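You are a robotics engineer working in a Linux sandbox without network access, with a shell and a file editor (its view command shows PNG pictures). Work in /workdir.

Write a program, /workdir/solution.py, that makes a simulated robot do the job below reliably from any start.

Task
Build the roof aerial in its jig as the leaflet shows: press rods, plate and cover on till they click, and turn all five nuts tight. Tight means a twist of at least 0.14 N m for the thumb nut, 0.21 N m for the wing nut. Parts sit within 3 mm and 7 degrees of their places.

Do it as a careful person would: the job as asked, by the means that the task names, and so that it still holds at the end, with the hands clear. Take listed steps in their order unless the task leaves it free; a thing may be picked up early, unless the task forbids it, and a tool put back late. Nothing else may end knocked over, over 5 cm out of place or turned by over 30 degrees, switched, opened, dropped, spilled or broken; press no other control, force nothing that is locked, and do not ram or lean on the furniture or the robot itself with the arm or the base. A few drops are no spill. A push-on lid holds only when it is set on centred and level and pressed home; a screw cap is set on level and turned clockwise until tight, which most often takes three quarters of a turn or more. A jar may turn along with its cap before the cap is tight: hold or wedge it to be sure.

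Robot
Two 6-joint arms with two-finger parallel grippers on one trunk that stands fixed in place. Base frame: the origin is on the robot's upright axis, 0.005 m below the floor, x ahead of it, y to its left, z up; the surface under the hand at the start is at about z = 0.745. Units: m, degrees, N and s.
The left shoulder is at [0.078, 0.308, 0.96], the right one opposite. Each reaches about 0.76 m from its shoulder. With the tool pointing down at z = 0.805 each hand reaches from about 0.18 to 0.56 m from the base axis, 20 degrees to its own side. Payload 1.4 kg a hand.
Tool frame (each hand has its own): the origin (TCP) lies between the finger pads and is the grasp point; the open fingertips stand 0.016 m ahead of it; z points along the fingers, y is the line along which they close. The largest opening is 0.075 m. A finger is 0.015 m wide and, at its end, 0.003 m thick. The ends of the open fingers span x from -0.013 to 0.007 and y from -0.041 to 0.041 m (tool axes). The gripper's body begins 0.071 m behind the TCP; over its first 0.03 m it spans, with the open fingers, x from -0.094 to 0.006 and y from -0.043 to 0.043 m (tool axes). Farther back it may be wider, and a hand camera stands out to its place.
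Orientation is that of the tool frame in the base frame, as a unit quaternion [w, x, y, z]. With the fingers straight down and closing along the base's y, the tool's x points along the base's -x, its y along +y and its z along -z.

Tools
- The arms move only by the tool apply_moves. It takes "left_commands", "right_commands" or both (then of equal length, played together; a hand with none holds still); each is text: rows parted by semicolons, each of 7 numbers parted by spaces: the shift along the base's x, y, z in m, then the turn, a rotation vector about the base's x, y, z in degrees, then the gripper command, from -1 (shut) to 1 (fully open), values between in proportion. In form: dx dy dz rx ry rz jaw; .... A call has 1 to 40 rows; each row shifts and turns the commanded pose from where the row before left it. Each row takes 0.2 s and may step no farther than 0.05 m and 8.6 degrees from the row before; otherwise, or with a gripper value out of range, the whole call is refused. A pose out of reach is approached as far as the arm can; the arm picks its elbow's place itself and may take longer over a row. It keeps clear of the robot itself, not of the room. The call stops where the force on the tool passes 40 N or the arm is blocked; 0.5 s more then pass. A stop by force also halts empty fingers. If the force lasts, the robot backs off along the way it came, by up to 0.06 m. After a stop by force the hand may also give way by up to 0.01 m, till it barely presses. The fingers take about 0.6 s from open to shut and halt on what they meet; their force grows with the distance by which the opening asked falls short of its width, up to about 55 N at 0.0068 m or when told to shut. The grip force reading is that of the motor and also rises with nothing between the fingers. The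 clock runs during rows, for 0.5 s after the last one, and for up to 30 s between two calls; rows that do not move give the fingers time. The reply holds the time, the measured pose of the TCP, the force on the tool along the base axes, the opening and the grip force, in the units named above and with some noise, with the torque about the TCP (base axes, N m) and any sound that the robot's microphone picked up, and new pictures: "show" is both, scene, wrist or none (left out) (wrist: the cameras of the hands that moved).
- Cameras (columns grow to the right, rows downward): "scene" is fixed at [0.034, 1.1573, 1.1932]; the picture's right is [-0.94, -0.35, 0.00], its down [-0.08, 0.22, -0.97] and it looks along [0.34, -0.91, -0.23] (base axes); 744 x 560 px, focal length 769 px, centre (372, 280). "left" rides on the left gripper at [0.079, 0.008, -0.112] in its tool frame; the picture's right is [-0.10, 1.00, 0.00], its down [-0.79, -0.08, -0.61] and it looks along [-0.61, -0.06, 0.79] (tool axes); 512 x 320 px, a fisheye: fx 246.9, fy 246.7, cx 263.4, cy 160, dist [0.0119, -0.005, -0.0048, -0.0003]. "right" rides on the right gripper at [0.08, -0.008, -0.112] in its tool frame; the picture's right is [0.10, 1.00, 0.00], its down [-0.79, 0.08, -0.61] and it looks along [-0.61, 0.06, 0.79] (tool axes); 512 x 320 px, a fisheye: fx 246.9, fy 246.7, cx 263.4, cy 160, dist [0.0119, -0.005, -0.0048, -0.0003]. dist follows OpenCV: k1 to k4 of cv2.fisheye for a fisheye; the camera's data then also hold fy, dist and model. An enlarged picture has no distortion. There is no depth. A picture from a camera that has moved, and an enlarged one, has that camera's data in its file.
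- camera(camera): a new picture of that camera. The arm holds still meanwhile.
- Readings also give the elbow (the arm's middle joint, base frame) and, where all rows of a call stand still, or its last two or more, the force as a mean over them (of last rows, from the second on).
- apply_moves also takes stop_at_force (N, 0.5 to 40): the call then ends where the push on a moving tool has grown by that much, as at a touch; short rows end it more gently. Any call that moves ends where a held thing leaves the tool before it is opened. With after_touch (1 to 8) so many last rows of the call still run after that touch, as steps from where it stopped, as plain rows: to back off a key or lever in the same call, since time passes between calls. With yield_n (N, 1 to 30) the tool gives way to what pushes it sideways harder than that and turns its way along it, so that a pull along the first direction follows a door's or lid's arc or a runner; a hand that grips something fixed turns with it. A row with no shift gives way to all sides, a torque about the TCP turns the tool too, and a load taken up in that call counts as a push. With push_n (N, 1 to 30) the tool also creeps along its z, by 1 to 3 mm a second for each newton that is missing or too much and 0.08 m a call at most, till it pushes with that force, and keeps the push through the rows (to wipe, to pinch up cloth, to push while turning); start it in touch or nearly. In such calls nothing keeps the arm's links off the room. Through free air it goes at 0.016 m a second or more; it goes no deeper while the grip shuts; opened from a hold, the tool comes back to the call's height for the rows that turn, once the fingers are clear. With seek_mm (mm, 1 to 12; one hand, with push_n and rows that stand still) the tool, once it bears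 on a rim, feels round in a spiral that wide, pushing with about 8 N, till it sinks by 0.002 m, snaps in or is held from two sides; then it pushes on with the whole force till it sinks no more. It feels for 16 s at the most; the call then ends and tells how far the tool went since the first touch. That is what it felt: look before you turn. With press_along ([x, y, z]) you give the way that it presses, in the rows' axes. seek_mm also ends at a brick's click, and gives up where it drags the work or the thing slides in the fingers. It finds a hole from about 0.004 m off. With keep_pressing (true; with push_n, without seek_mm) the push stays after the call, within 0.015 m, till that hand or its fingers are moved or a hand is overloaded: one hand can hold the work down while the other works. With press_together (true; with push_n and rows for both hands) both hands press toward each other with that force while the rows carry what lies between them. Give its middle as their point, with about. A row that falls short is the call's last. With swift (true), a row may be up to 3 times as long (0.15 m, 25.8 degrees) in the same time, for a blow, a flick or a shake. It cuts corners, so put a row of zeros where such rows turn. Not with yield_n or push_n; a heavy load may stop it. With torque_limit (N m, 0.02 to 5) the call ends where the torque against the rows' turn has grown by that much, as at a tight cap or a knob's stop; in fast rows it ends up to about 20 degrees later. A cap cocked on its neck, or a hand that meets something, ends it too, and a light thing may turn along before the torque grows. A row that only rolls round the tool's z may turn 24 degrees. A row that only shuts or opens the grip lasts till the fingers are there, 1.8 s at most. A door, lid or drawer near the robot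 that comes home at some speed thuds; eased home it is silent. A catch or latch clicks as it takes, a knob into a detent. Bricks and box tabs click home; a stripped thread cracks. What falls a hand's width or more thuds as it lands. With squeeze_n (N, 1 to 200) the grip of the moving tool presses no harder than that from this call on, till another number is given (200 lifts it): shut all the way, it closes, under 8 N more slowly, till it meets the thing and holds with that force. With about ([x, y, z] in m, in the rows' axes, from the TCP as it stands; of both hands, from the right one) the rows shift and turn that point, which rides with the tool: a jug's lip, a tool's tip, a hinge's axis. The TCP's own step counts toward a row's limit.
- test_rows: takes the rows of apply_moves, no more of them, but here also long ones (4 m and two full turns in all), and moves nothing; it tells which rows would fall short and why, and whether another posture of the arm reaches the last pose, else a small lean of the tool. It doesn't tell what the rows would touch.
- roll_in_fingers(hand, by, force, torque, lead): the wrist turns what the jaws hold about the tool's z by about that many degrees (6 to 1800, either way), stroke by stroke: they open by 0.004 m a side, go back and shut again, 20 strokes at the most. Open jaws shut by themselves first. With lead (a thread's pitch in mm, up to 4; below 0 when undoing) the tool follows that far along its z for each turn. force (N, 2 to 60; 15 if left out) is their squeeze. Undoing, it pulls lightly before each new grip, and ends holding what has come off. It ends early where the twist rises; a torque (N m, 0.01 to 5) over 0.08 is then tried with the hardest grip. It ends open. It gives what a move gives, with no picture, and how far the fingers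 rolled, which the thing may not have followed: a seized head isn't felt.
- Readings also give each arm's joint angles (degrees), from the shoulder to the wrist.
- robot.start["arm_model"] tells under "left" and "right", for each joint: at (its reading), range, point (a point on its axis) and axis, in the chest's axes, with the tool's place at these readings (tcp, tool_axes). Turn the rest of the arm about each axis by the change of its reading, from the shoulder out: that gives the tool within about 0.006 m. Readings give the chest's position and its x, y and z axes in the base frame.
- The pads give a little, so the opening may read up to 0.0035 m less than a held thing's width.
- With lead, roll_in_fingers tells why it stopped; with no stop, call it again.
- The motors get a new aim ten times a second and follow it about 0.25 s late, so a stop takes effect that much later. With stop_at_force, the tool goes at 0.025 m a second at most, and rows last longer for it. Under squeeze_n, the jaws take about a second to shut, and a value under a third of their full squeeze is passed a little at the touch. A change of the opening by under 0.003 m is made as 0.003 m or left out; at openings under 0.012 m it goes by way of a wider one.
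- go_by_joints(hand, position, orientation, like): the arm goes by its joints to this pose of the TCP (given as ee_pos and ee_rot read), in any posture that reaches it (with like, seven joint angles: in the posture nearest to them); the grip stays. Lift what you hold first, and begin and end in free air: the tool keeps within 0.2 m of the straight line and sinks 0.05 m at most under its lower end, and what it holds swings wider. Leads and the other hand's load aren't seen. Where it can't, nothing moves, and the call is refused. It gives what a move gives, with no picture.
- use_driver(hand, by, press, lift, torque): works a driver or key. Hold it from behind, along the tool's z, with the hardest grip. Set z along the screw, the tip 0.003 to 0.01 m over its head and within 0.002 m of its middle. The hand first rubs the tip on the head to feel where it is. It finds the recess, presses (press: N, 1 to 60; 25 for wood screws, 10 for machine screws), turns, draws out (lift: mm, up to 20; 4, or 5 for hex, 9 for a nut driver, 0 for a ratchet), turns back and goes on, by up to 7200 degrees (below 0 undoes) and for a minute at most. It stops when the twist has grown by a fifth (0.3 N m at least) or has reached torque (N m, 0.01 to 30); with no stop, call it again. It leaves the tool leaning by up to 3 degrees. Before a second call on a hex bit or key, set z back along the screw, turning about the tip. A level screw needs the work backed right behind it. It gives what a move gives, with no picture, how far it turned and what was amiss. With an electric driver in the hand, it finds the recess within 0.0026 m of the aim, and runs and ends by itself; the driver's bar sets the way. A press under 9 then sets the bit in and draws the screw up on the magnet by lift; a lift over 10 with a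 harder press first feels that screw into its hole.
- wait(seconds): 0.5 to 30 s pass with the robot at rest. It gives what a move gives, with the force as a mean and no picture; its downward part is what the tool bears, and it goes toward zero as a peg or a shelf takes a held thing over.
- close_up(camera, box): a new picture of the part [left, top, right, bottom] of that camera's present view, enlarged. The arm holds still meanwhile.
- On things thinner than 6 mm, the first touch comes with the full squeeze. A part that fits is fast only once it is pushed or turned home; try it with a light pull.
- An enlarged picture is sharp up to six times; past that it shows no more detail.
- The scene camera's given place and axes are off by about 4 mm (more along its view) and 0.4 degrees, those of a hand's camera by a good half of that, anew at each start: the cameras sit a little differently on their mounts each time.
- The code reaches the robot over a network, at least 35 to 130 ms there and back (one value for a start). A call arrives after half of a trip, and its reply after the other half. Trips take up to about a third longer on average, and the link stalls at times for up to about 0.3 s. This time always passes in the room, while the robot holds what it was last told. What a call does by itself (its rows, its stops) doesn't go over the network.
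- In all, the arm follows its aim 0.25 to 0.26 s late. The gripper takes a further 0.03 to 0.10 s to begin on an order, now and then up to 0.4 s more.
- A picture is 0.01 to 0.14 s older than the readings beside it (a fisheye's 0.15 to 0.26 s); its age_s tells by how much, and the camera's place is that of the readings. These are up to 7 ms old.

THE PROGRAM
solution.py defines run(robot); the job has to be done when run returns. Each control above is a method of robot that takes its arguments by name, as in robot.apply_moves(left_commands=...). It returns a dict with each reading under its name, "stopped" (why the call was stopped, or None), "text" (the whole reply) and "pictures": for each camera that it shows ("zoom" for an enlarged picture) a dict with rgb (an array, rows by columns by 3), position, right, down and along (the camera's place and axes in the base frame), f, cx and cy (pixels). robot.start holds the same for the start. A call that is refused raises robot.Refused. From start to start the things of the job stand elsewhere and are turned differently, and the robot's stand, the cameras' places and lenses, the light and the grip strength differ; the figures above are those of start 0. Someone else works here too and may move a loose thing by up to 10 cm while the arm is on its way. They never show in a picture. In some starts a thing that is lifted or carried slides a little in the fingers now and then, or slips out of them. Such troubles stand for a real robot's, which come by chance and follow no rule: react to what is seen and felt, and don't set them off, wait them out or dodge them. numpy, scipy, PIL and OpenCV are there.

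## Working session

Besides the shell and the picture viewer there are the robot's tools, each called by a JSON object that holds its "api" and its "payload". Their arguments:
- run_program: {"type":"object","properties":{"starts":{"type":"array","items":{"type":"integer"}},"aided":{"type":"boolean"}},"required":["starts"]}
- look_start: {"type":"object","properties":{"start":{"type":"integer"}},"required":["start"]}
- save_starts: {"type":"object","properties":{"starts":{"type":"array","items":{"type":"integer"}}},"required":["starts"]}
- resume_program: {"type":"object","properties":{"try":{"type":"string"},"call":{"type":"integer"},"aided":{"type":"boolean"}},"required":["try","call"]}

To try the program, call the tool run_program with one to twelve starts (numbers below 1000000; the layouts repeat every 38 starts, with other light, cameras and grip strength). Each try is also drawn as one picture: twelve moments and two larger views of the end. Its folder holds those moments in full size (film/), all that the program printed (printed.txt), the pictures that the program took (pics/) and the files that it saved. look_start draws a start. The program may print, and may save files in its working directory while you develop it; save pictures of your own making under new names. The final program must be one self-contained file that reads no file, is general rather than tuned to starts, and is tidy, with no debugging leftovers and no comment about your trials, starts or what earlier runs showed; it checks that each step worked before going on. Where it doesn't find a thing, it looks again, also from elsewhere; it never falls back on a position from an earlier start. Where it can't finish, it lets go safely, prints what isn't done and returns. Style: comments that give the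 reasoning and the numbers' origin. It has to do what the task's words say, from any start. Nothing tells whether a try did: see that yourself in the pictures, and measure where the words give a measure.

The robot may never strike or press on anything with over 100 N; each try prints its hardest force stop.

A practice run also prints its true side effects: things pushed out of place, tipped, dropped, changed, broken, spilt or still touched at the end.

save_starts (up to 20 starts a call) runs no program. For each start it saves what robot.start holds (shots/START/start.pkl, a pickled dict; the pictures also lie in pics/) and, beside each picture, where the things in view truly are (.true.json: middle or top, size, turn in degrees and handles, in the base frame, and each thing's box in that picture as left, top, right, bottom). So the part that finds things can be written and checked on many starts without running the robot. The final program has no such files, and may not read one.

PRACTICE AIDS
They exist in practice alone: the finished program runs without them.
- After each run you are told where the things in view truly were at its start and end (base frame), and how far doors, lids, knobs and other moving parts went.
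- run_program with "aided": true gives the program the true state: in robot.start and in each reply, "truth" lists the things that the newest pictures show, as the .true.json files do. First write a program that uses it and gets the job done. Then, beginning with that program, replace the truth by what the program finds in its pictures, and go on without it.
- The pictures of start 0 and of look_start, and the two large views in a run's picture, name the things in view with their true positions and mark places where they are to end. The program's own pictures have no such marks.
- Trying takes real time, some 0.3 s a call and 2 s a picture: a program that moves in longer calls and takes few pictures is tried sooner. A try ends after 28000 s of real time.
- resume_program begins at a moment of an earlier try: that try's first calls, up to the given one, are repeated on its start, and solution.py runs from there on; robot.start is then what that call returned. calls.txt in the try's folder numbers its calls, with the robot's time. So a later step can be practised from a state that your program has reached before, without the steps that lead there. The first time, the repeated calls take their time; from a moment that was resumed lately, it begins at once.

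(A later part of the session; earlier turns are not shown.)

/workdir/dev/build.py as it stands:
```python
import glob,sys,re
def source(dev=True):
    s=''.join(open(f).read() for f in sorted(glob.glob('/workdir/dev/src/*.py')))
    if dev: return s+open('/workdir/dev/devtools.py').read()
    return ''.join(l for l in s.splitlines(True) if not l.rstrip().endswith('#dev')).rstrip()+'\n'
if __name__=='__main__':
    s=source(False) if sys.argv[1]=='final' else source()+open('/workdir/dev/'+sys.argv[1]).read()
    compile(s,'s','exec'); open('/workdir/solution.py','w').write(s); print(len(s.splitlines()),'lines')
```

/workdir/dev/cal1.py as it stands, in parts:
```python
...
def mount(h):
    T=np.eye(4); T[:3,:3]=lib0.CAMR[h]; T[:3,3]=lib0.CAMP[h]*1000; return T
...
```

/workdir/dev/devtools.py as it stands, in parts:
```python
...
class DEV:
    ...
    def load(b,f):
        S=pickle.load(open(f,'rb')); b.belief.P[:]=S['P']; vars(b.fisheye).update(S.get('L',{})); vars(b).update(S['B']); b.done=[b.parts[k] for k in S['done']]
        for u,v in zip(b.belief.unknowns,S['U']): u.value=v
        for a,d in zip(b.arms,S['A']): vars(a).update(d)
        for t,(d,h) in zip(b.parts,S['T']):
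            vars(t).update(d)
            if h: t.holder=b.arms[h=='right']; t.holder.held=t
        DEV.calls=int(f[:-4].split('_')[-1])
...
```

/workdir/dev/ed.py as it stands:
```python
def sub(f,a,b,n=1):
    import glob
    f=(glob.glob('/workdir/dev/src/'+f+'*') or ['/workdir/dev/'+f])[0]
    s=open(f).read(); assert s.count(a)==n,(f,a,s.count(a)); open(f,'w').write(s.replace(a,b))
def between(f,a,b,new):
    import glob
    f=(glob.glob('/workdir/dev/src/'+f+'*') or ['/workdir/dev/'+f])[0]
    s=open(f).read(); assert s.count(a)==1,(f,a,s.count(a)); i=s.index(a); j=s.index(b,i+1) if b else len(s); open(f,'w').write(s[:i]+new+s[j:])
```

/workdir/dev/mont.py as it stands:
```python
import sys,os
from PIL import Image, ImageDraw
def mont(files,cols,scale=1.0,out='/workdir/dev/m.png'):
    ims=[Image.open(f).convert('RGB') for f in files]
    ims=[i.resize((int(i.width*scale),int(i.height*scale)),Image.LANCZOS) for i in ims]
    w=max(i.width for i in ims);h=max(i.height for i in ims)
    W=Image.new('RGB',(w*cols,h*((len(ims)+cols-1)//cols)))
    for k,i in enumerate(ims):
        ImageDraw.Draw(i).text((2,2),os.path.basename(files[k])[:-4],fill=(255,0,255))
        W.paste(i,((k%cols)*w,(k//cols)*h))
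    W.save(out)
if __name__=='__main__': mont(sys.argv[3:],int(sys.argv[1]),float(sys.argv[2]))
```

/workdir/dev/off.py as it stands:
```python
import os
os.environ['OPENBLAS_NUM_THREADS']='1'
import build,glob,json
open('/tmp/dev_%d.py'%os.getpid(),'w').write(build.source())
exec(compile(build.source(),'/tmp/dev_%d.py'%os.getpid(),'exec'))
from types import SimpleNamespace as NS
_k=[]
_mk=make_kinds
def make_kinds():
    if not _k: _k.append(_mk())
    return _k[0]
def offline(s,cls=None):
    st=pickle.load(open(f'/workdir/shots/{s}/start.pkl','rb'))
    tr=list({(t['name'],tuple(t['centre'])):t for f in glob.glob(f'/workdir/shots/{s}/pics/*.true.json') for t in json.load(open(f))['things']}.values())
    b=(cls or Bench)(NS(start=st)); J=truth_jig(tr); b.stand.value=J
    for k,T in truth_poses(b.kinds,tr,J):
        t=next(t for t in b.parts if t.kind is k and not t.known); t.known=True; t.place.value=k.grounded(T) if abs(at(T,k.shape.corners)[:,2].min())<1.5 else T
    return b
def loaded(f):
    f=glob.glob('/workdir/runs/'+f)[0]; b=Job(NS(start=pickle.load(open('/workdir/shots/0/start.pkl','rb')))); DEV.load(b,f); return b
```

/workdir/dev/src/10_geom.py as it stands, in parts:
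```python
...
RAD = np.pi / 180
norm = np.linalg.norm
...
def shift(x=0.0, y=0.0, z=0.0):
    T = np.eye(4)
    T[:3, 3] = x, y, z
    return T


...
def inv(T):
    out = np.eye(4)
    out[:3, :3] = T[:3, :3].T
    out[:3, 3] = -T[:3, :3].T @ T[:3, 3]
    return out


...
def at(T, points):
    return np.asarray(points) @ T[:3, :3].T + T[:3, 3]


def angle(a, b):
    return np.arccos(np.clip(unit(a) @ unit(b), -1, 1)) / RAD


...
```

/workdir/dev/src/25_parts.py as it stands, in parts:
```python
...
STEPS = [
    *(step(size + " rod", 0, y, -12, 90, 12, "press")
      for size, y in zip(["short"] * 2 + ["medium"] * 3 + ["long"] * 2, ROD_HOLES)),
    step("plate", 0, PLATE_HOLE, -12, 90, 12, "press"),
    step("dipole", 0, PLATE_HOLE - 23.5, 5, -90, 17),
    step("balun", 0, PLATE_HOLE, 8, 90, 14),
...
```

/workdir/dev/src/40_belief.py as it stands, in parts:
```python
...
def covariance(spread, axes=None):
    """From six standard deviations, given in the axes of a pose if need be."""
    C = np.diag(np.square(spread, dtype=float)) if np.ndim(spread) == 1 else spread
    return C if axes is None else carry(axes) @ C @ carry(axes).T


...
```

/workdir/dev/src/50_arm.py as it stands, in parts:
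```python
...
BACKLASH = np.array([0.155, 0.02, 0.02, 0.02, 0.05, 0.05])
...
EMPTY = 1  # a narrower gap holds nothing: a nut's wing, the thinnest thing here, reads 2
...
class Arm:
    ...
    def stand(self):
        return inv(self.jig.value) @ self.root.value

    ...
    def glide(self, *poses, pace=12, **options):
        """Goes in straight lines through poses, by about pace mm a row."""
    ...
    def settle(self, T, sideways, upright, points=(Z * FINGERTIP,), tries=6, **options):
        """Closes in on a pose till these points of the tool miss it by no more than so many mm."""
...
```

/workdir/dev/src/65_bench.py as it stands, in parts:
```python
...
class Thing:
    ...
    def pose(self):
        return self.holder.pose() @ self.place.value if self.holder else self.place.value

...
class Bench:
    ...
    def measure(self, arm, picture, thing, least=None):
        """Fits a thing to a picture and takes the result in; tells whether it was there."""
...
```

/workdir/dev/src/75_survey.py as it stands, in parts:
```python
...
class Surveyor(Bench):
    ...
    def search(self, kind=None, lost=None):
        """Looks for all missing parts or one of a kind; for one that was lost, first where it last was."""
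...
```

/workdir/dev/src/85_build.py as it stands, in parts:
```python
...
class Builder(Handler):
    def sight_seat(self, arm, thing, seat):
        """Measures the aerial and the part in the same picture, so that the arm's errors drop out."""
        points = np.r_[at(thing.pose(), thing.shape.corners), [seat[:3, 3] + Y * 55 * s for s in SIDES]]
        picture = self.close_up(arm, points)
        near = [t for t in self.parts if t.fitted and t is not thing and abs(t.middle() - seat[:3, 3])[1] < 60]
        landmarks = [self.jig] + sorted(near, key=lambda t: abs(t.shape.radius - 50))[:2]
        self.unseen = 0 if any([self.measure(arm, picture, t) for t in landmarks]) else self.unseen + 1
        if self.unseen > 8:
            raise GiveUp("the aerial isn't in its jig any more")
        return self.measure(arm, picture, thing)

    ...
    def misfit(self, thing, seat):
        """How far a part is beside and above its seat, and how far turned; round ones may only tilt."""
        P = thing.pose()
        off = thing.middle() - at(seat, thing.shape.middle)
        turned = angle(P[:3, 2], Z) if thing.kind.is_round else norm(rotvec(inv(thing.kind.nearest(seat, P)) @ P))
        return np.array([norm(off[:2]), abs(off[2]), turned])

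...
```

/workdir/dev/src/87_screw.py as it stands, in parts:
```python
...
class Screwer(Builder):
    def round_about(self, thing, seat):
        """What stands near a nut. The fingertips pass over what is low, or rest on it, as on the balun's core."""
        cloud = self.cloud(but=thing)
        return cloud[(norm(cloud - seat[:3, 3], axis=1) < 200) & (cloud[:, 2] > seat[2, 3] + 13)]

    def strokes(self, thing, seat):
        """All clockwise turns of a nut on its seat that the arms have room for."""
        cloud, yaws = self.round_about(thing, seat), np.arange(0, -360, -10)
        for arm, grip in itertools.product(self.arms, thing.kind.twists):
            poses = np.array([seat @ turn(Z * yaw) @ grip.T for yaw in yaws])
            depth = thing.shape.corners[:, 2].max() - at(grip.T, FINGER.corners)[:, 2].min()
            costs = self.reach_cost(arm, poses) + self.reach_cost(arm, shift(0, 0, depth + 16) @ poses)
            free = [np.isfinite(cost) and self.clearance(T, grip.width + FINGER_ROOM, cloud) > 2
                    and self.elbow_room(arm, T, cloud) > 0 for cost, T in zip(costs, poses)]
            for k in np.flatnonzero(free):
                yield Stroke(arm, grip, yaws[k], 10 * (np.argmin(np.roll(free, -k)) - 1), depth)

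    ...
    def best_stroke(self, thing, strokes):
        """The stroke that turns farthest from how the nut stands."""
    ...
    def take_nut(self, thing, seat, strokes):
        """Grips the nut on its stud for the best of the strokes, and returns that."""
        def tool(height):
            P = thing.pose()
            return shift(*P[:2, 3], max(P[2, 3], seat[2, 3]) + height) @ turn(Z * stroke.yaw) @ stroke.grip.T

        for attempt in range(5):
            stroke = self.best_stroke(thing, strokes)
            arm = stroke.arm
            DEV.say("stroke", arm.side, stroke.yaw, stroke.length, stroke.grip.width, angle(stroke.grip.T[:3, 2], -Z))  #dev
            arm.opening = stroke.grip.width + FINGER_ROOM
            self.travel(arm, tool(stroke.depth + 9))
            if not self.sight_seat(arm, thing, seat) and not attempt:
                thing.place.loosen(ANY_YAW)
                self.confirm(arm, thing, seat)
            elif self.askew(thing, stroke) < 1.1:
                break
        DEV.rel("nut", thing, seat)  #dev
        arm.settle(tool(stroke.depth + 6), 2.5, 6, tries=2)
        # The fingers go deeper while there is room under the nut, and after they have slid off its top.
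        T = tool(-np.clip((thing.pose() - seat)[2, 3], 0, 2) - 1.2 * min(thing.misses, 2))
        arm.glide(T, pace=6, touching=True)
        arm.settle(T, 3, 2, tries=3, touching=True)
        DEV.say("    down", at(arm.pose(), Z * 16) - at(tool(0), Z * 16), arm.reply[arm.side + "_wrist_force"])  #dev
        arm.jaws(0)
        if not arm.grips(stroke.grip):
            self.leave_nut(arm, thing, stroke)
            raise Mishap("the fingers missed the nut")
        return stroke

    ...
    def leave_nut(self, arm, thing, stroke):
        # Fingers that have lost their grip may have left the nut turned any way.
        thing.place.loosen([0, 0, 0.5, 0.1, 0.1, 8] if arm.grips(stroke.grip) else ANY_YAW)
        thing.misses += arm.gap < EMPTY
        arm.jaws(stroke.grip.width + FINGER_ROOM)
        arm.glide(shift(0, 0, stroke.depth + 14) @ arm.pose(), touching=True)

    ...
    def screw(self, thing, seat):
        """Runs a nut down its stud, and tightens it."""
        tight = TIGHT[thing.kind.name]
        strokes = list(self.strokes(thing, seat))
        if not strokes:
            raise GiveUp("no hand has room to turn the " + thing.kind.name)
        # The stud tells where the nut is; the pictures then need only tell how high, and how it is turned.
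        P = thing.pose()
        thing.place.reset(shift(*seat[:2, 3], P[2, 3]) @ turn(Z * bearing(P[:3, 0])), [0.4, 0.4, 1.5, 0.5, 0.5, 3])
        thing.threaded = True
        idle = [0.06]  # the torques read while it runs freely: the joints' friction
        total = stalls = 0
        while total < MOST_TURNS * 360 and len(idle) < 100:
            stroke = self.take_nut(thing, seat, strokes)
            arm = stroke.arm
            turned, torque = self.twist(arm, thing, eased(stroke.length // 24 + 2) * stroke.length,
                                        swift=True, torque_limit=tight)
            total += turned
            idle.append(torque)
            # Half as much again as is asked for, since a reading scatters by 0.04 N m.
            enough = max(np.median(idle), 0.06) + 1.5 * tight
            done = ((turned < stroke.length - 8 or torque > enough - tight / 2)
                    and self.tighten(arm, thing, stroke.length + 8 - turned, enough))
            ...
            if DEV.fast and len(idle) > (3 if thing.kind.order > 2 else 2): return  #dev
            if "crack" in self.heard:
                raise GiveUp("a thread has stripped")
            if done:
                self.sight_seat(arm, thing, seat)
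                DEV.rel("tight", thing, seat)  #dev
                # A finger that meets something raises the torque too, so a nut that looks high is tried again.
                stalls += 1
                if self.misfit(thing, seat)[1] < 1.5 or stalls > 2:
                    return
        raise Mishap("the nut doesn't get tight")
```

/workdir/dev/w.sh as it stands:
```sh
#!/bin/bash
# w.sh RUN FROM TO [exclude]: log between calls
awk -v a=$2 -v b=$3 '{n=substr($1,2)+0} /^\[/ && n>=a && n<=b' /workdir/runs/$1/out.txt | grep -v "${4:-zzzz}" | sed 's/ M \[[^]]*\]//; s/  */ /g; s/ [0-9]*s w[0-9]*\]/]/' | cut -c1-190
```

```bash
cd /workdir/dev; ./w.sh 056_start131 815 880 "settle\|swing\|plan\|balun sc" | cut -c1-120 | head -48; ./w.sh 056_start131 943 990 "settle\|swing\|plan\|balun sc" | cut -c1-120 | head -24
```

```text
[815] stroke right -300 240 22.4 5.0
[818] fit 358 r jig sc 0.71 len 99 d [ 0. -0.9 0.4] [-0. -0. 0.1] sur 2.01
[818] fit 359 r plate sc 0.83 len 348 d [-0.2 -0.3 -0.2] [-0.1 -0.1 0.1] sur 1.29
[818] fit 360 r balun sc 0.79 len 179 d [ 0.1 -0.3 0.1] [0.2 0.1 0.4] sur 2.01
[818] fit 361 r thumb nut sc 0.77 len 138 d [0.1 0. 0.1] [-0. -0. -0.3] sur 0.34
[818] nut [ 0.6 -0.1 1.1 0.1 0.1 133.6]
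[820] down [-0.1 0.9 -1.1] [-1.4, -0.3, 0.0]
[822] !! apply_moves ['stopped in row 11 (right hand): the torque grew by the amount asked; the commanded pose is now th
[822] twist 240.0 205.28 [-0.3 -0.6 -0.9] [-1.8, -0.7, 0.6] Mz -0.13 20.0
[823] twist 8 4.8 [ 0.8 0.1 -0.1] [2.0, 1.8, 1.2] Mz 0.44 20.0
[826] fit 362 r jig sc 0.33 len 63 d [ 0.6 -0.3 0.6] [ 0. -0. -0.] sur None
[826] fit 363 r plate sc 0.76 len 332 d [-0.2 -4.2 0.2] [ 0.3 -0.2 -0.1] sur 7.62
[826] fit 364 r balun sc 0.74 len 145 d [ 0.6 -0.7 0.4] [-0.1 -0. 0.4] sur 3.3
[826] fit 365 r thumb nut sc 0.56 len 131 d [-0.3 0.5 0.4] [0. 0.1 0.5] sur 1.33
[826] tight [ 0.5 -0.1 0.2 -0.2 0.1 -75.9]
[826] DONE thumb nut [0.5 0.2 0.2]
[826] STEP 12 cover
[829] fit 366 r cover sc 0.82 len 365 d [-0.6 1. 0.5] [ 0.4 -0.1 -0.3] sur 2.05
[833] gap 49.3 50.0 55.9
[833] lift [0. 0. 3.] [ 0. 0. 41.]
[835] fit 367 r cover held sc 0.79 len 265 d [ 0.1 -0.4 0.5] [ 0.4 -0.3 -0.1] sur 0.6
[837] fit 368 r jig sc 0.65 len 86 d [ 0.4 -2. 0.7] [-0.1 -0. 0.1] sur 4.16
[837] fit 369 r plate sc 0.75 len 90 d [-0.6 0.1 0.2] [-0. 0.2 0.1] sur 1.94
[837] fit 370 r balun sc 0.0 len 0 d [ 0. -0. -0.] [0. 0. 0.] sur None
[837] fit 371 r cover held sc 0.8 len 265 d [-0. 0.1 0.4] [-0.1 0.7 -0.1] sur 2.1
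[839] fit 372 r jig sc 0.45 len 76 d [ 0.1 -0.7 0.4] [-0. 0. 0.] sur None
[839] fit 373 r plate sc 0.72 len 47 d [ 1.6 -0.3 0.5] [-0. 0.2 0.2] sur 4.55
[839] fit 374 r balun sc 0.0 len 0 d [ 0. 0. -0.] [0. 0. 0.] sur None
[839] fit 375 r cover held sc 0.81 len 265 d [-0.1 0. 0.1] [-0.1 -0. -0. ] sur 0.47
[839] seen [-2.6 1. 12.1 -0.1 0.1 -0.1] F [0.4, 0.3, 1.6] gap 49.3
[845] sink 0 [-1.8 -0.3 11.2 -0.1 0.2 -0. ] F [-0.2, 0.8, 7.2] gap 49.3
[848] fit 376 r jig sc 0.66 len 83 d [ 1. -1.1 1.2] [-0.1 -0. 0.1] sur 4.11
[848] fit 377 r plate sc 0.58 len 75 d [-0.1 0.2 0.3] [ 0. 0.2 -0. ] sur 1.36
[848] fit 378 r balun sc 0.0 len 0 d [-0. -0. -0.] [0. 0. 0.] sur None
[848] fit 379 r cover held sc 0.81 len 265 d [-0. 0. 0.1] [ 0. 0.1 -0. ] sur 0.41
[848] seen [-2. 0.9 10.6 0.1 0.2 -0.1] F [0.4, -0.2, 2.0] gap 49.3
[854] sink 0 [-0.7 0.5 10.3 0.2 0. -0. ] F [0.7, -0.1, 8.2] gap 49.3
[857] fit 380 r jig sc 0.7 len 75 d [ 0.7 -0.4 0.8] [-0. -0. 0.] sur 2.99
[857] fit 381 r plate sc 0.76 len 83 d [-0.4 0.3 0.3] [0. 0.2 0. ] sur 1.7
[857] fit 382 r balun sc 0.0 len 0 d [ 0. -0. -0.] [0. 0. 0.] sur None
[857] fit 383 r cover held sc 0.79 len 265 d [-0.1 0. 0.1] [-0. -0. -0.] sur 0.3
[857] seen [-0.7 0.1 9.1 -0. 0.1 0. ] F [-0.2, 0.0, 0.1] gap 49.3
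[863] sink 0 [-1. -0.2 5.4 0.1 -0. -0. ] F [1.1, 0.9, 3.5] gap 49.3
[866] fit 384 r jig sc 0.66 len 81 d [ 0.9 -0.9 1. ] [-0.1 -0. 0.1] sur 4.1
[866] fit 385 r plate sc 0.78 len 81 d [-0.1 0.2 0.2] [-0. 0.2 0.1] sur 0.87
[866] fit 386 r balun sc 0.0 len 0 d [ 0. 0. -0.] [0. 0. 0.] sur None
[866] fit 387 r cover held sc 0.81 len 265 d [-0.1 -0. 0.1] [-0. -0. -0.] sur 0.28
[866] seen [-0.6 0.3 8. -0. 0.1 0. ] F [-1.5, -0.5, -0.2] gap 49.3
[943] MISHAP it doesn't go on 
[945] fit 420 r cover held sc 0.8 len 265 d [ 0.1 -0. 0.2] [-0.1 0.5 0. ] sur 1.96
[948] down [ 1.7 1.4 0.6 0.4 -0.2 0. ] F [0.2, 0.9, 1.3] gap 49.3
[951] fit 421 r cover sc 0.83 len 365 d [1.3 1.6 0.2] [0.1 0.2 0.3] sur 1.03
[953] fit 422 r cover sc 0.84 len 365 d [ 0.5 -0.1 -0.1] [ 0.1 0.1 -0.1] sur 1.67
[957] gap 49.3 50.0 56.5
[957] lift [0. 0. 3.] [ 0. 0. 41.]
[959] fit 423 r cover held sc 0.81 len 265 d [0.4 0. 0.2] [-0. -0.5 -0.3] sur 0.55
[961] fit 424 r jig sc 0.69 len 59 d [-0.8 1.5 -0.6] [ 0. 0. -0.] sur 3.23
[961] fit 425 r plate sc 0.77 len 112 d [ 0.7 0.4 -0.1] [-0.1 0. -0. ] sur 2.2
[961] fit 426 r balun sc 0.0 len 0 d [ 0. 0. -0.] [0. 0. 0.] sur None
[961] fit 427 r cover held sc 0.79 len 265 d [-0.1 0. 0. ] [ 0.1 -0.1 0. ] sur 0.44
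[963] fit 428 r jig sc 0.76 len 73 d [-0. -0.2 0.1] [ 0. -0. -0.] sur 0.76
[963] fit 429 r plate sc 0.79 len 86 d [ 0.7 -0.3 -0.1] [-0. -0. 0.1] sur 2.56
[963] fit 430 r balun sc 0.0 len 0 d [-0. 0. 0.] [0. 0. 0.] sur None
[963] fit 431 r cover held sc 0.8 len 265 d [-0.1 0. -0. ] [ 0.1 -0.1 0. ] sur 0.35
[963] seen [ 2.2 1. 10.2 0. -0.4 0.1] F [0.7, -0.2, -1.1] gap 49.3
[965] sink 0 [ 1.8 1.2 6.1 0.1 -0.4 -0. ] F [-0.3, 0.4, 4.0] gap 49.3
[968] fit 432 r jig sc 0.68 len 55 d [-1.1 0.4 -0.6] [ 0. 0. -0.] sur 3.43
[968] fit 433 r plate sc 0.77 len 88 d [-0. 0.3 -0.1] [-0.1 -0. 0.1] sur 0.95
[968] fit 434 r balun sc 0.0 len 0 d [ 0. 0. -0.] [0. 0. 0.] sur None
[968] fit 435 r cover held sc 0.8 len 265 d [-0. 0. -0.] [ 0.1 -0.2 -0. ] sur 0.58
[968] seen [ 2.4 0.7 9.1 0.2 -0.3 -0.1] F [-2.9, -1.7, -0.7] gap 49.3
[974] sink 0 [-0.4 -0. 1.8 -0. -0. -0. ] F [-3.3, -1.1, 1.6] gap 49.3
```

```bash
cd /workdir/dev; ./w.sh 056_start130 850 862 "settle\|swing\|plan\| fit " | cut -c1-150; echo; ./w.sh 056_start121 1255 1275 "settle\|swing\|plan\| fit " | cut -c1-120; echo;  ./w.sh 056_start132 1447 1465 "settle\|swing\|plan\| fit " | cut -c1-120; echo; ./w.sh 056_start132 1692 1712 "settle\|swing\|plan" | cut -c1-120
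```

```text
[852] nut [ 0.4 -0. 2.5 -0. -0.1 -115.8]
[853] down [-1.1 -0.4 -3.5] [-1.1, 0.4, -1.5]
[855] !! apply_moves ['stopped in row 4 (right hand): the torque grew by the amount asked; the commanded pose is now the measured one']
[855] twist 230.0 69.61 [ 2.1 -1.5 -0.2] [0.6, 2.8, 3.6] Mz -0.01 20.7
[856] twist 8 5.3 [-1.4 1. -0.4] [-3.8, -2.5, 1.3] Mz 0.57 20.3
[857] !! apply_moves ['stopped in row 1 (right hand): the force on the tool passed its limit at 40 N (the readings are from after the stop); the comma
[859] tight [ 0.5 -0. 3. -0.1 0.2 171.4]
[859] stroke right -300 230 22.4 0.0
[862] nut [ 0.5 -0.1 2.9 -0.1 0.2 171.1]

[1259] nut [ 0.2 -0.9 -0.3 0.1 -0.3 19.8]
[1260] down [-1.8 0. 1.2] [3.4, -1.0, -0.7]
[1262] !! apply_moves ['stopped in row 2 (right hand): the torque grew by the amount asked; the commanded pose is now th
[1262] twist 60.0 3.24 [ 0.6 -1.2 -0.4] [-0.8, -1.0, 0.9] Mz -0.16 30.7
[1263] twist 8 7.39 [-0. 1.1 -0.2] [1.6, 1.4, 0.3] Mz -0.08 29.3
[1264] !! apply_moves ['stopped in row 1 (right hand): the held thing left the tool; the commanded pose is now the measu
[1264] twist 8 7.6 [-0.9 -3.8 0.2] [-0.9, 0.1, 1.0] Mz 0.01 1.9
[1265] twist 8 8.24 [-0.6 -1.9 0.3] [3.1, -0.3, 1.8] Mz 0.09 1.9
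[1266] twist 8 8.21 [-0.6 0. -0.2] [3.1, -0.4, 2.6] Mz 0.1 1.9
[1267] twist 8 8.34 [-0.9 0.2 -0. ] [2.3, -0.4, 2.9] Mz 0.11 1.9
[1268] twist 8 8.0 [-0.7 -0. -0.4] [2.9, 0.1, 1.7] Mz 0.11 1.9
[1269] twist 8 8.17 [-0.6 -0.5 -0. ] [3.6, -0.2, 0.5] Mz 0.12 1.9
[1270] twist 8 8.24 [-0.6 -0.7 -0.5] [1.7, -0.2, 3.0] Mz 0.19 1.9
[1271] twist 8 7.95 [-0.8 -0.1 0.1] [2.0, -2.2, 1.6] Mz 0.29 1.9
[1273] stroke right -220 70 13.4 5.0

[1448] down [-1. -0.7 -0. ] [-4.7, 0.0, -0.9]
[1450] !! apply_moves ['stopped in row 3 (right hand): the torque grew by the amount asked; the commanded pose is now th
[1450] twist 70.0 29.75 [-0.8 -0.4 -0.3] [-2.3, 0.2, 1.3] Mz -0.1 31.4
[1451] twist 8 6.37 [-0.8 1.1 0.1] [3.7, -0.5, 1.2] Mz 0.25 31.4
[1452] twist 8 6.56 [-0.1 0.2 0.4] [4.4, -1.2, 0.8] Mz 0.37 31.4
[1453] twist 8 7.17 [ 0.1 0.6 -0. ] [3.9, -1.1, -0.3] Mz 0.16 30.8
[1454] twist 8 8.44 [ 0.1 0.2 -0.5] [0.5, -0.4, 3.1] Mz -0.19 29.2
[1455] !! apply_moves ['stopped in row 1 (right hand): the held thing left the tool; the commanded pose is now the measu
[1455] twist 8 8.83 [-8.3 -8. -1.9] [-0.2, -3.0, -0.4] Mz 0.04 2.0
[1456] twist 8 8.6 [-0.5 -1.1 0.1] [2.9, -1.5, 1.2] Mz 0.1 1.9
[1457] twist 8 8.49 [-0.3 -0.4 -0.1] [3.0, -0.7, 0.5] Mz 0.09 1.9
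[1459] stroke right -70 90 13.4 40.0
[1462] stroke right -340 70 32.6 40.0
[1464] nut [ 0. -0.1 -0.3 0.1 1.4 -154.6]

[1693] fit 813 r wing nut sc 0.71 len 175 d [-0.7 -0.3 -0.6] [ 0.3 -0. -0. ] sur 2.01
[1699] gap 0.0 32.6 41.4
[1701] MISHAP the fingers missed it 
[1703] fit 814 r wing nut sc 0.31 len 172 d [11.9 0.8 0.1] [ 0. -0. 1.3] sur None
[1703] blob 815 [ -86. -408.] 0 None [('wing nut', 0.72, 108, 75, 0)]
[1703] fit 816 r wing nut sc 0.31 len 172 d [11.9 0.8 0.1] [ 0. -0. 1.3] sur None
[1705] fit 817 r wing nut sc 0.71 len 174 d [-0.1 -0.7 0.2] [ 0.3 0.1 -1. ] sur 1.29
[1711] gap 31.8 32.6 58.8
[1711] lift [0. 0. 3.] [ 0. 0. 41.]
```

```bash
cd /workdir/dev; cat > t83.py <<'E'
import glob,re,sys,collections
import numpy as np
R=[];H=[]
for f in sorted(sum((glob.glob('/workdir/runs/%s*/out.txt'%r) for r in sys.argv[1:]),[])):
    k=None
    for l in open(f):
        m=re.search(r'STEP (\d+) (.*)',l)
        if m: k=int(m[1])
        if k not in (10,11): continue
        m=re.search(r'stroke (\w)\w* (\S+) (\S+) (\S+) (\S+)',l)
        if m: yaw=float(m[2]); ln=int(m[3]); first=None; lean=float(m[5])
        m=re.search(r'   nut \[(.*?)\]',l)
        if m: h=float(m[1].split()[2])
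        m=re.search(r'    down \[([^\]]*)\] \[',l)
        if m: dz=float(m[1].split()[2]); tip=max(h,0)+dz
        m=re.search(r'twist (\S+) (\S+) \[(.*?)\] .* Mz (\S+) (\S+)',l)
        if m:
            if first is None: first=float(m[2]); sh=[float(x) for x in m[3].split()]; seq=[]; H.append((tip,dz,first<ln-8,h,float(m[5]),sh[2]))
            else: seq.append(int(100*float(m[4])))
        m=re.search(r' tight \[(.*?)\]',l)
        if m: R.append(((yaw-first+90)%180-90,f.split('/')[3][1:],k,first,tip,float(m[1].split()[2]),sh,seq))
for r in sorted(R): print('%4.0f %s %d t%.0f tip %.1f h %.1f'%r[:6],r[6],r[7][:5]) if -45<r[0]<15 else None
print(np.histogram([r[0] for r in R if r[3]>25],np.arange(-90,91,15))[0], len(R))
H=np.array(H); print('dz pct',np.percentile(H[:,1],[1,5,25,50,75,95,99]).round(1)); print('rise in twist',np.percentile(H[:,5],[0,1,5,50,95,99,100]).round(1))
E
python t83.py 050 051 052 053 054; python t83.py 056
```

```text
 -43 54_start85 11 t203 tip 1.1 h 0.0 [0.4, 0.6, -1.1] [30, 31]
 -42 54_start89 10 t102 tip 1.4 h 0.5 [1.2, -1.3, -0.6] [34, 34]
 -30 54_start76 11 t80 tip -0.3 h 0.4 [-0.4, -2.5, -0.2] [23, 16, 15, 20, 25]
 -22 54_start77 11 t72 tip 0.4 h 0.4 [1.5, -2.3, -0.2] [21, 11, 25, 32, 41]
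  -7 54_start79 10 t7 tip 0.6 h 0.3 [0.4, -0.7, -1.2] [34, 36]
[2 0 3 3 1 0 0 0 4 1 5 1] 23
dz pct [-1.9 -1.6 -1.  -0.4  0.2  1.2  1.6]
rise in twist [-3.4 -2.8 -2.1 -0.9  0.4  0.9  3.5]
 -43 56_start127 10 t103 tip 0.4 h 0.2 [0.0, -2.1, -1.2] [44]
 -34 56_start130 10 t94 tip 0.2 h 0.2 [0.6, -3.5, -1.6] [13, 20, 24, 39]
 -32 56_start124 10 t82 tip 0.8 h 0.4 [1.0, -1.0, -0.8] [26, 33, 34]
 -32 56_start123 11 t192 tip 0.3 h 0.0 [0.6, 0.7, -0.5] [26, 37]
 -24 56_start127 11 t94 tip -0.5 h 0.5 [0.7, -2.5, -0.4] [14, 18, 26, 37]
 -22 56_start128 11 t12 tip 2.7 h 0.9 [0.9, 1.4, -0.3] [28, 28]
 -22 56_start123 10 t182 tip 0.2 h -0.1 [-0.3, -1.8, -0.6] [34, 34]
 -18 56_start130 11 t78 tip -0.2 h 0.7 [1.7, -1.5, -0.6] [37]
 -17 56_start122 11 t67 tip -1.8 h 3.5 [1.2, -2.5, -0.5] [41]
 -13 56_start127 11 t83 tip -1.6 h 1.6 [2.2, -2.3, -0.3] [22, 45]
 -10 56_start130 11 t70 tip -1.0 h 3.0 [2.1, -1.5, -0.2] [56]
[0 2 2 4 4 2 0 1 4 0 1 2] 27
dz pct [-3.9 -3.5 -2.6 -1.8 -1.   0.1  1.1]
rise in twist [-3.3 -2.6 -1.8 -0.8  0.4  1.2  3.6]
```

```bash
cd /workdir/dev; ./w.sh 056_start131 860 943 "settle\|swing\|plan\|balun sc\|held\|plate sc" | sed 's/ gap.*//' | cut -c1-90; ls ../runs/056_start131 | grep "^f08[1-4]" | tr '\n' ' '; grep -n "def fit" -A16 devtools.py | cut -c1-200
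```

```text
[863] sink 0 [-1. -0.2 5.4 0.1 -0. -0. ] F [1.1, 0.9, 3.5]
[866] fit 384 r jig sc 0.66 len 81 d [ 0.9 -0.9 1. ] [-0.1 -0. 0.1] sur 4.1
[866] fit 385 r plate sc 0.78 len 81 d [-0.1 0.2 0.2] [-0. 0.2 0.1] sur 0.87
[866] fit 386 r balun sc 0.0 len 0 d [ 0. 0. -0.] [0. 0. 0.] sur None
[866] seen [-0.6 0.3 8. -0. 0.1 0. ] F [-1.5, -0.5, -0.2]
[872] sink 0 [ 0.3 -1.2 5.5 -0.2 0.2 -0.1] F [1.1, 1.1, 6.6]
[875] fit 388 r jig sc 0.64 len 81 d [ 1.1 -1.4 1.2] [-0. -0. 0.] sur 5.18
[875] fit 389 r plate sc 0.77 len 47 d [-0. -0.1 0.2] [0. 0.1 0.1] sur 0.7
[875] fit 390 r balun sc 0.0 len 0 d [ 0. 0. -0.] [0. 0. 0.] sur None
[875] seen [-1.4 -0.4 5.6 -0.2 0.2 -0. ] F [1.2, 1.0, -0.2]
[881] sink 0 [-0.3 0.1 5.1 -0.1 -0.1 -0. ] F [1.7, 1.0, 5.1]
[884] fit 392 r jig sc 0.72 len 73 d [ 0.7 -0.3 0.8] [-0. -0. 0.] sur 2.81
[884] fit 393 r plate sc 0.78 len 79 d [-0. 0.1 0.2] [0. 0.1 0. ] sur 2.15
[884] fit 394 r balun sc 0.0 len 0 d [ 0. 0. -0.] [0. 0. 0.] sur None
[884] seen [-0.7 0.2 7.7 -0. 0.1 0.2] F [-0.3, 0.7, 0.0]
[890] sink 0 [-0.6 -0.6 5.2 0.1 0.3 -0.1] F [-2.7, 0.5, 2.4]
[893] fit 396 r jig sc 0.7 len 74 d [ 0.8 -0.1 0.7] [-0. -0. 0.] sur 2.72
[893] fit 397 r plate sc 0.76 len 83 d [-0.1 0.2 0.2] [-0. 0.2 0.1] sur 0.93
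[893] fit 398 r balun sc 0.0 len 0 d [0. 0. 0.] [0. 0. 0.] sur None
[893] seen [-0. -0.2 9.2 -0.1 0.2 -0.1] F [0.7, 0.4, 0.6]
[899] sink 0 [-0.6 -0.2 5.1 -0.1 0.1 0. ] F [-0.7, -0.8, 3.9]
[902] fit 400 r jig sc 0.66 len 66 d [ 0.8 -0.5 0.7] [-0. -0. 0.] sur 3.06
[902] fit 401 r plate sc 0.6 len 74 d [0.1 0.2 0.3] [0. 0.2 0.1] sur 1.41
[902] fit 402 r balun sc 0.0 len 0 d [ 0. 0. -0.] [0. 0. 0.] sur None
[902] seen [-1. 0.3 6.4 -0.2 0.1 0. ] F [2.1, 0.5, 0.3]
[906] sink 0 [-1.1 -0.3 5.1 -0.1 0.1 0. ] F [0.2, 0.3, 4.1]
[909] fit 404 r jig sc 0.72 len 76 d [ 0.6 -0.3 0.6] [-0. -0. 0.1] sur 2.47
[909] fit 405 r plate sc 0.78 len 81 d [-0.1 0.2 0.3] [-0. 0.2 0.1] sur 1.03
[909] fit 406 r balun sc 0.0 len 0 d [ 0. 0. -0.] [0. 0. 0.] sur None
[909] seen [-0.5 0.1 9.7 -0. 0.1 -0. ] F [0.5, -0.2, -0.2]
[915] sink 0 [ 0.6 -1.7 5.1 -0. 0.2 -0. ] F [-0.1, -0.6, 5.6]
[918] fit 408 r jig sc 0.67 len 84 d [ 1. -0.5 0.9] [-0. -0. 0.] sur 3.63
[918] fit 409 r plate sc 0.79 len 81 d [0.1 0.1 0.2] [-0. 0.2 0.1] sur 0.94
[918] fit 410 r balun sc 0.0 len 0 d [ 0. 0. -0.] [0. 0. 0.] sur None
[918] seen [-0.1 0.5 9.3 -0.1 0.2 -0.3] F [0.3, 0.4, 1.1]
[924] sink 0 [-0.8 0.2 5.1 -0.3 0. -0.1] F [-0.7, -0.6, 4.2]
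[927] fit 412 r jig sc 0.68 len 81 d [ 0.7 -0.8 0.8] [-0. -0. 0.] sur 3.22
[927] fit 413 r plate sc 0.78 len 79 d [-0.1 0.2 0.2] [-0. 0.1 0. ] sur 2.1
[927] fit 414 r balun sc 0.0 len 0 d [ 0. 0. -0.] [0. 0. 0.] sur None
[927] seen [-0.8 0.2 7.9 0. -0.3 0.1] F [0.8, 0.7, 0.0]
[933] sink 0 [-0.9 -0.8 5.1 0.1 0.3 -0.1] F [0.4, 1.5, 4.6]
[936] fit 416 r jig sc 0.71 len 76 d [ 0.9 -0.1 0.8] [-0. -0. 0.] sur 3.07
[936] fit 417 r plate sc 0.76 len 83 d [0. 0.3 0.3] [-0. 0.2 0. ] sur 1.11
[936] fit 418 r balun sc 0.0 len 0 d [-0. -0. 0.] [0. 0. 0.] sur None
[936] seen [-0.1 -0.1 9.5 0. 0.3 -0.2] F [0.6, 0.5, -0.6]
[942] sink 0 [-0.1 -0.7 7.6 -0.4 0.3 0.1] F [1.2, 1.3, 4.6]
[943] MISHAP it doesn't go on 
f0818_358_jig.jpg f0818_359_plate.jpg f0818_360_balun.jpg f0818_361_thumbnut.jpg f0826_362_jig.jpg f0826_363_plate.jpg f0826_364_balun.jpg f0826_365_thumbnut.jpg f0829_366_cover.jpg f0835_367_cover.jpg f0837_368_jig.jpg f0837_369_plate.jpg f0837_370_balun.jpg f0837_371_cover.jpg f0839_372_jig.jpg f0839_373_plate.jpg f0839_374_balun.jpg f0839_375_cover.jpg f0848_376_jig.jpg f0848_377_plate.jpg f0848_378_balun.jpg f0848_379_cover.jpg 18:    def fit(bench,arm,thing,fit,guess,surprise):
19-        DEV.show(fit,thing.kind.name)
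20-        if fit.score>0.4 and not thing.holder: DEV.meas.append(dict(call=DEV.calls,side=arm.side,thing=-1 if thing is bench.jig else bench.parts.index(thing),motors=arm.motors,play=arm.play,ja=geta
21-        W=thing.pose(); c=shift(*(thing.shape.middle if thing is not bench.jig else (0,arm.pose()[1,3],46))); d=as_six(inv(guess.T@c)@fit.T@c)
22-        DEV.say('  fit',DEV.n,arm.side[0],thing.kind.name,'held' if thing.holder else '','sc',fit.score,'len',round(fit.length),'d',W[:3,:3]@d[:3],W[:3,:3]@d[3:],'sur',surprise)
23-    @staticmethod
24-    def plan(p,cost,m):
25-        if not m: return DEV.say('plan',p.thing.kind.name,'NONE',as_six(p.thing.pose()))
26-        P=p.thing.pose()
27-        DEV.say('plan',p.thing.kind.name,cost,m.arm.side,'final' if m.final else 'via',P[:3,3],'->',m.target[:3,3],'up %.0f %.0f'%(angle(P[:3,2],Z),angle(m.target[:3,2],Z)),'w',m.grip.width,'tip',a
28-    @staticmethod
29-    def blob(middle,radius,kind,fits,fit):
30-        if fit: DEV.show(fit,'B%02d'%(fit.score*100)+fit.kind.name)
31-        DEV.say(' blob',DEV.n,middle[:2].round(),round(radius),kind and kind.name,[(f.kind.name,round(float(f.score),2),round(f.length),*(f.note if f is fit else())) for f in sorted(filter(None,fit
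32-    @staticmethod
33-    def masks(rgb,masks,clear):
34-        if not DEV.draw or os.path.exists('m%04d.jpg'%DEV.calls): return
```

```bash
cd /workdir/dev; python mont.py 2 0.8 ../runs/056_start131/f0818_358* ../runs/056_start131/f0826_362* ../runs/056_start131/f0866_384* ../runs/056_start131/f0866_385*; for f in ../runs/05[46]*/out.txt; do awk '/STEP 12/{p=1} /STEP 13/{p=0} p&&/ seen /{n++} END{printf "%d ",n}' $f; done
```

```text
1 3 2 1 1 1 0 1 2 3 2 4 8 1 50 3 2 2 2 3 2 1 14 2 
```

View /workdir/dev/m.png

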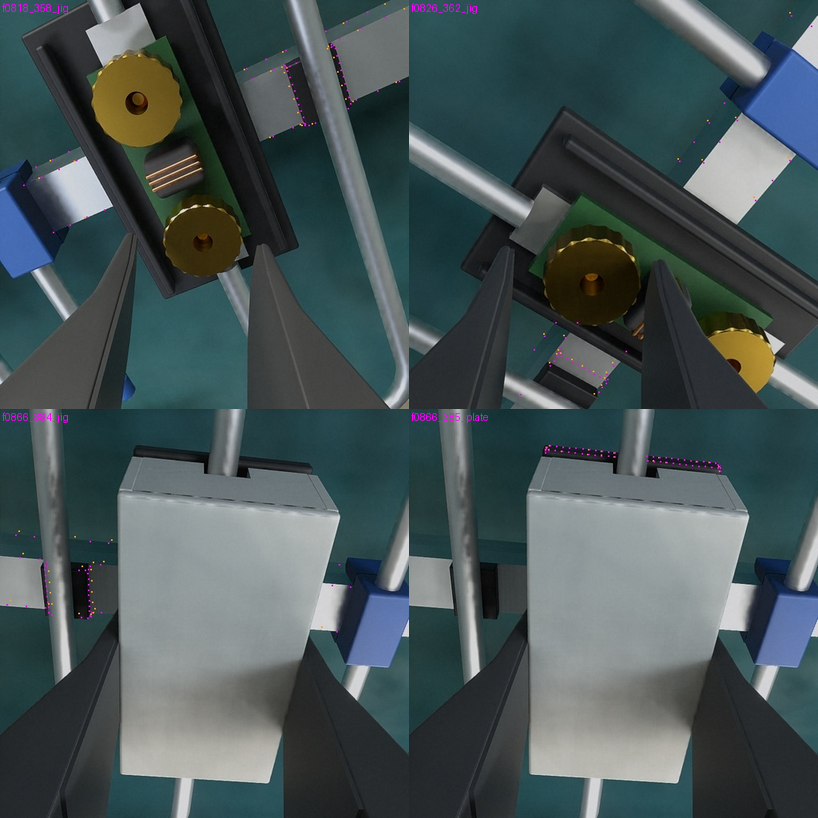

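```bash
cd /workdir/dev; sed -n 20p devtools.py; grep -n "def save" -A14 devtools.py | cut -c1-260; ls ../runs/056_start131 | grep -v jpg | tr '\n' ' '
```

```text
        if fit.score>0.4 and not thing.holder: DEV.meas.append(dict(call=DEV.calls,side=arm.side,thing=-1 if thing is bench.jig else bench.parts.index(thing),motors=arm.motors,play=arm.play,ja=getattr(arm,'reply')[arm.side+'_joint angles'],score=fit.score,read=fit.reading(),aim=arm.aim,held=bool(arm.held)))
44:    def save(b,tag):
45-        S=dict(L=vars(b.fisheye),P=b.belief.P,U=[u.value for u in b.belief.unknowns],rests=b.rests,
46-            A=[{k:v for k,v in vars(a).items() if isinstance(v,(np.ndarray,float,int,bool))} for a in b.arms],
47-            T=[({k:v for k,v in vars(t).items() if k not in('kind','shape','place','holder')},t.holder and t.holder.side) for t in b.parts],
48-            B={k:v for k,v in vars(b).items() if isinstance(v,(np.ndarray,float,int,bool))},done=[b.parts.index(t) for t in getattr(b,'done',[])])
49-        pickle.dump((DEV.log,DEV.meas),open('log.pkl','wb'))
50-        pickle.dump(S,open('state_%s_%d.pkl'%(tag,DEV.calls),'wb'))
51-    @staticmethod
52-    def load(b,f):
53-        S=pickle.load(open(f,'rb')); b.belief.P[:]=S['P']; vars(b.fisheye).update(S.get('L',{})); vars(b).update(S['B']); b.done=[b.parts[k] for k in S['done']]
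54-        for u,v in zip(b.belief.unknowns,S['U']): u.value=v
55-        for a,d in zip(b.arms,S['A']): vars(a).update(d)
56-        for t,(d,h) in zip(b.parts,S['T']):
57-            vars(t).update(d)
58-            if h: t.holder=b.arms[h=='right']; t.holder.held=t
calls.txt film film.png log.pkl out.txt pics printed.txt solution.py state_k0_137.pkl state_k10_638.pkl state_k11_826.pkl state_k12_994.pkl state_k13_1016.pkl state_k14_1039.pkl state_k15_1299.pkl state_k16_1322.pkl state_k17_1342.pkl state_k18_1479.pkl state_k19_1622.pkl state_k1_172.pkl state_k2_209.pkl state_k3_284.pkl state_k4_340.pkl state_k5_375.pkl state_k6_413.pkl state_k7_490.pkl state_k8_509.pkl state_k9_533.pkl state_s_84.pkl 
```

```bash
cd /workdir/dev; cat > t84.py <<'E'
from off import *
import sys
for d in sorted(sum((glob.glob('/workdir/runs/%s*'%r) for r in sys.argv[1:]),[])):
    n=os.path.basename(d)
    if not glob.glob(d+'/state_k19*'): continue
    b=loaded(n+'/state_k19*'); log,meas=pickle.load(open(d+'/log.pkl','rb'))
    out=[]
    for a in b.arms:
        a.slack.value=np.eye(4); R=[]
        for m in meas:
            if m['side']!=a.side or m['thing']!=-1 or m['score']<0.6 or m['call']<100: continue
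            T,C=m['read']; tool=a.pose(m['motors']-m['play']*[0,1,1,1,1,1]); W=tool@a.mount.value@T
            p=np.array([0,tool[1,3],46.]); c=covariance(C,inv(shift(*p)))
            if tool[2,3]>160 or c[1,1]>0.3**2: continue
            e=at(W,p)-p; r=p-a.stand()[:3,3]; r[2]=0
            R.append((m['play'][0]/BACKLASH[0],np.cross(r,e)[2]/(r@r)/RAD,m['call']))
        R=np.array(R)
        if len(R)<10: continue
        D=np.diff(R,axis=0); D=D[D[:,2]<14]
        k=(D[:,0]@D[:,1])/(D[:,0]@D[:,0]); out.append('%s n%d k %.3f sd %.3f (model %.3f)'%(a.side[0],len(D),k,np.std(D[:,1]-k*D[:,0]),np.std(D[:,1]-.155*D[:,0])))
        if '131' in n and a.side=='right': print(' '.join('%d:%.1f/%.2f'%(r[2],r[0],r[1]) for r in R if 780<r[2]<1000))
    print(n,' | '.join(out))
E
python t84.py 054 056
```

```text
054_start53 
054_start77 
054_start78 
054_start79 
054_start80 
054_start84 
054_start85 
054_start88 
054_start89 
056_start120 
056_start121 
056_start123 
056_start124 
056_start126 
056_start127 
056_start128 
056_start129 
056_start130 
056_start131 
056_start132 
```

```bash
cd /workdir/dev; sed -i 's/ or c\[1,1\]>0.3\*\*2/ or c[1,1]>1.5**2/' t84.py; python t84.py 054 056
```

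```text
054_start53 l n64 k 0.136 sd 0.064 (model 0.066) | r n81 k 0.127 sd 0.107 (model 0.113)
054_start77 l n26 k 0.122 sd 0.092 (model 0.100) | r n106 k 0.172 sd 0.075 (model 0.076)
054_start78 l n31 k 0.123 sd 0.081 (model 0.092) | r n120 k 0.121 sd 0.101 (model 0.109)
054_start79 l n65 k 0.102 sd 0.080 (model 0.102) | r n66 k 0.155 sd 0.081 (model 0.081)
054_start80 l n28 k 0.095 sd 0.132 (model 0.159) | r n119 k 0.110 sd 0.090 (model 0.100)
054_start84 l n28 k 0.128 sd 0.071 (model 0.076) | r n109 k 0.149 sd 0.079 (model 0.079)
054_start85 l n57 k 0.087 sd 0.087 (model 0.102) | r n80 k 0.157 sd 0.078 (model 0.078)
054_start88 l n63 k 0.134 sd 0.093 (model 0.096) | r n79 k 0.155 sd 0.080 (model 0.080)
054_start89 l n25 k 0.075 sd 0.145 (model 0.185) | r n118 k 0.126 sd 0.117 (model 0.122)
056_start120 l n23 k 0.110 sd 0.101 (model 0.111) | r n119 k 0.130 sd 0.099 (model 0.103)
056_start121 l n22 k 0.153 sd 0.080 (model 0.080) | r n105 k 0.123 sd 0.103 (model 0.107)
056_start123 l n43 k 0.126 sd 0.097 (model 0.101) | r n75 k 0.141 sd 0.076 (model 0.077)
056_start124 l n28 k 0.159 sd 0.103 (model 0.103) | r n101 k 0.129 sd 0.113 (model 0.116)
056_start126 l n68 k 0.128 sd 0.117 (model 0.122) | r n64 k 0.161 sd 0.064 (model 0.064)
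056_start127 l n25 k 0.087 sd 0.129 (model 0.160) | r n108 k 0.124 sd 0.144 (model 0.149)
056_start128 l n56 k 0.095 sd 0.108 (model 0.128) | r n63 k 0.146 sd 0.097 (model 0.097)
056_start129 l n64 k 0.129 sd 0.068 (model 0.072) | r n87 k 0.147 sd 0.078 (model 0.078)
056_start130 l n29 k 0.103 sd 0.081 (model 0.112) | r n113 k 0.124 sd 0.102 (model 0.108)
793:1.0/0.06 818:1.0/0.04 837:-1.0/-0.33 848:-1.0/-0.49 857:-0.8/-0.38 866:-1.0/-0.50 875:1.0/-0.32 884:-0.9/-0.57 893:1.0/-0.23 902:-0.2/-0.54 909:-1.0/-0.50 918:1.0/-0.17 927:-1.0/-0.50 936:0.3/-0.28 961:-1.0/0.12 963:-1.0/-0.05 968:-1.0/0.13 977:-1.0/-0.05 979:1.0/0.37 994:-0.6/0.09
056_start131 l n22 k 0.155 sd 0.129 (model 0.129) | r n104 k 0.149 sd 0.095 (model 0.095)
056_start132 l n78 k 0.107 sd 0.075 (model 0.089) | r n80 k 0.175 sd 0.061 (model 0.065)
```

```bash
cd /workdir/dev && cat > e.py <<'E'
from ed import *
between('87','    def round_about(','            poses = np.array([seat','''    def strokes(self, thing, seat, deeper=0):
        """All clockwise turns of a nut on its seat that the arms have room for."""
        cloud, yaws = self.cloud(but=thing), np.arange(0, -360, -10)
        # The fingertips pass over what is low.
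        cloud = cloud[(norm(cloud - seat[:3, 3], axis=1) < 200) & (cloud[:, 2] > seat[2, 3] + 12.5 - 2 * deeper)]
        for arm, grip in itertools.product(self.arms, thing.kind.twists):
            grip = grip._replace(T=shift(0, 0, -deeper) @ grip.T)
''')
sub('87','''        # The fingers go deeper while there is room under the nut, and after they have slid off its top.
        T = tool(-np.clip((thing.pose() - seat)[2, 3], 0, 2) - 1.2 * min(thing.misses, 2))
        arm.glide(T, pace=6, touching=True)
        arm.settle(T, 3, 2, tries=3, touching=True)
''','''        arm.glide(tool(0), pace=6, touching=True)
        arm.settle(tool(0), 3, 2, tries=3, touching=True)
''')
sub('87','''        thing.misses += arm.gap < EMPTY
''','')
sub('87','''        strokes = list(self.strokes(thing, seat))
        if not strokes:
''','''        strokes = last_strokes = list(self.strokes(thing, seat))
        if thing.kind.name == "thumb nut":
            # When it is nearly down, a fingertip could catch on the balun's core, which would feel like a tight nut.
            # The last strokes therefore keep beside the core, where the fingers can also take more of the rim.
            last_strokes = list(self.strokes(thing, seat, 2.5))
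        if not last_strokes:
''')
sub('87','''            stroke = self.take_nut(thing, seat, strokes)
''','''            if stalls or self.misfit(thing, seat)[1] < 2:
                strokes = last_strokes
            stroke = self.take_nut(thing, seat, strokes)
''')
sub('87','''                if self.misfit(thing, seat)[1] < 1.5 or stalls > 2:''','''                if strokes is last_strokes and (self.misfit(thing, seat)[1] < 1.5 or stalls > 3):''')
sub('85','''        landmarks = [self.jig] + sorted(near, key=lambda t: abs(t.shape.radius - 50))[:2]
        self.unseen = 0 if any([self.measure(arm, picture, t) for t in landmarks]) else self.unseen + 1
''','''        landmarks = [self.jig] + sorted(near, key=lambda t: abs(t.shape.radius - 50))[:3]
        found = list(itertools.islice((t for t in landmarks if self.measure(arm, picture, t)), 3))
        self.unseen = 0 if found else self.unseen + 1
''')
E
python e.py; cat > t85.py <<'E'
from off import *
import sys
for s in (120,122,123,128,131,132):
  for k in (10,11):
    b=loaded('056_start%d/state_k%d_*'%(s,k)); seat=STEPS[k].seat
    t=min(b.parts,key=lambda t:norm(t.pose()[:3,3]-seat[:3,3])); t0=time.time()
    o=[]
    for d in (0,2.5):
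        S=list(b.strokes(t,seat,d)); x=b.best_stroke(t,S); o.append((len(S),x.arm.side,int(x.yaw),int(x.length),round(angle(x.grip.T[:3,2],-Z))))
    print(s,k,o,round(time.time()-t0))
E
python t85.py
```

```text
120 10 [(438, 'right', -310, 230, 0), (148, 'right', -50, 90, 20)] 0
120 11 [(522, 'right', -310, 230, 0), (158, 'right', -50, 80, 30)] 0
122 10 [(184, 'right', -340, 160, 30), (84, 'right', -50, 90, 20)] 0
122 11 [(380, 'right', -310, 220, 5), (118, 'right', -50, 80, 30)] 0
123 10 [(522, 'left', -20, 220, 10), (198, 'left', -40, 90, 20)] 0
123 11 [(720, 'left', -20, 220, 5), (252, 'left', -50, 80, 30)] 1
128 10 [(620, 'left', -10, 230, 0), (228, 'left', -50, 80, 10)] 0
128 11 [(776, 'left', -10, 240, 5), (272, 'left', -50, 80, 40)] 1
131 10 [(542, 'right', -300, 240, 5), (194, 'right', -50, 80, 10)] 0
131 11 [(728, 'right', -300, 240, 5), (254, 'left', -50, 80, 30)] 1
132 10 [(96, 'left', -60, 110, 40), (58, 'left', -60, 70, 40)] 0
132 11 [(202, 'left', -50, 140, 30), (100, 'left', -50, 80, 30)] 0
```

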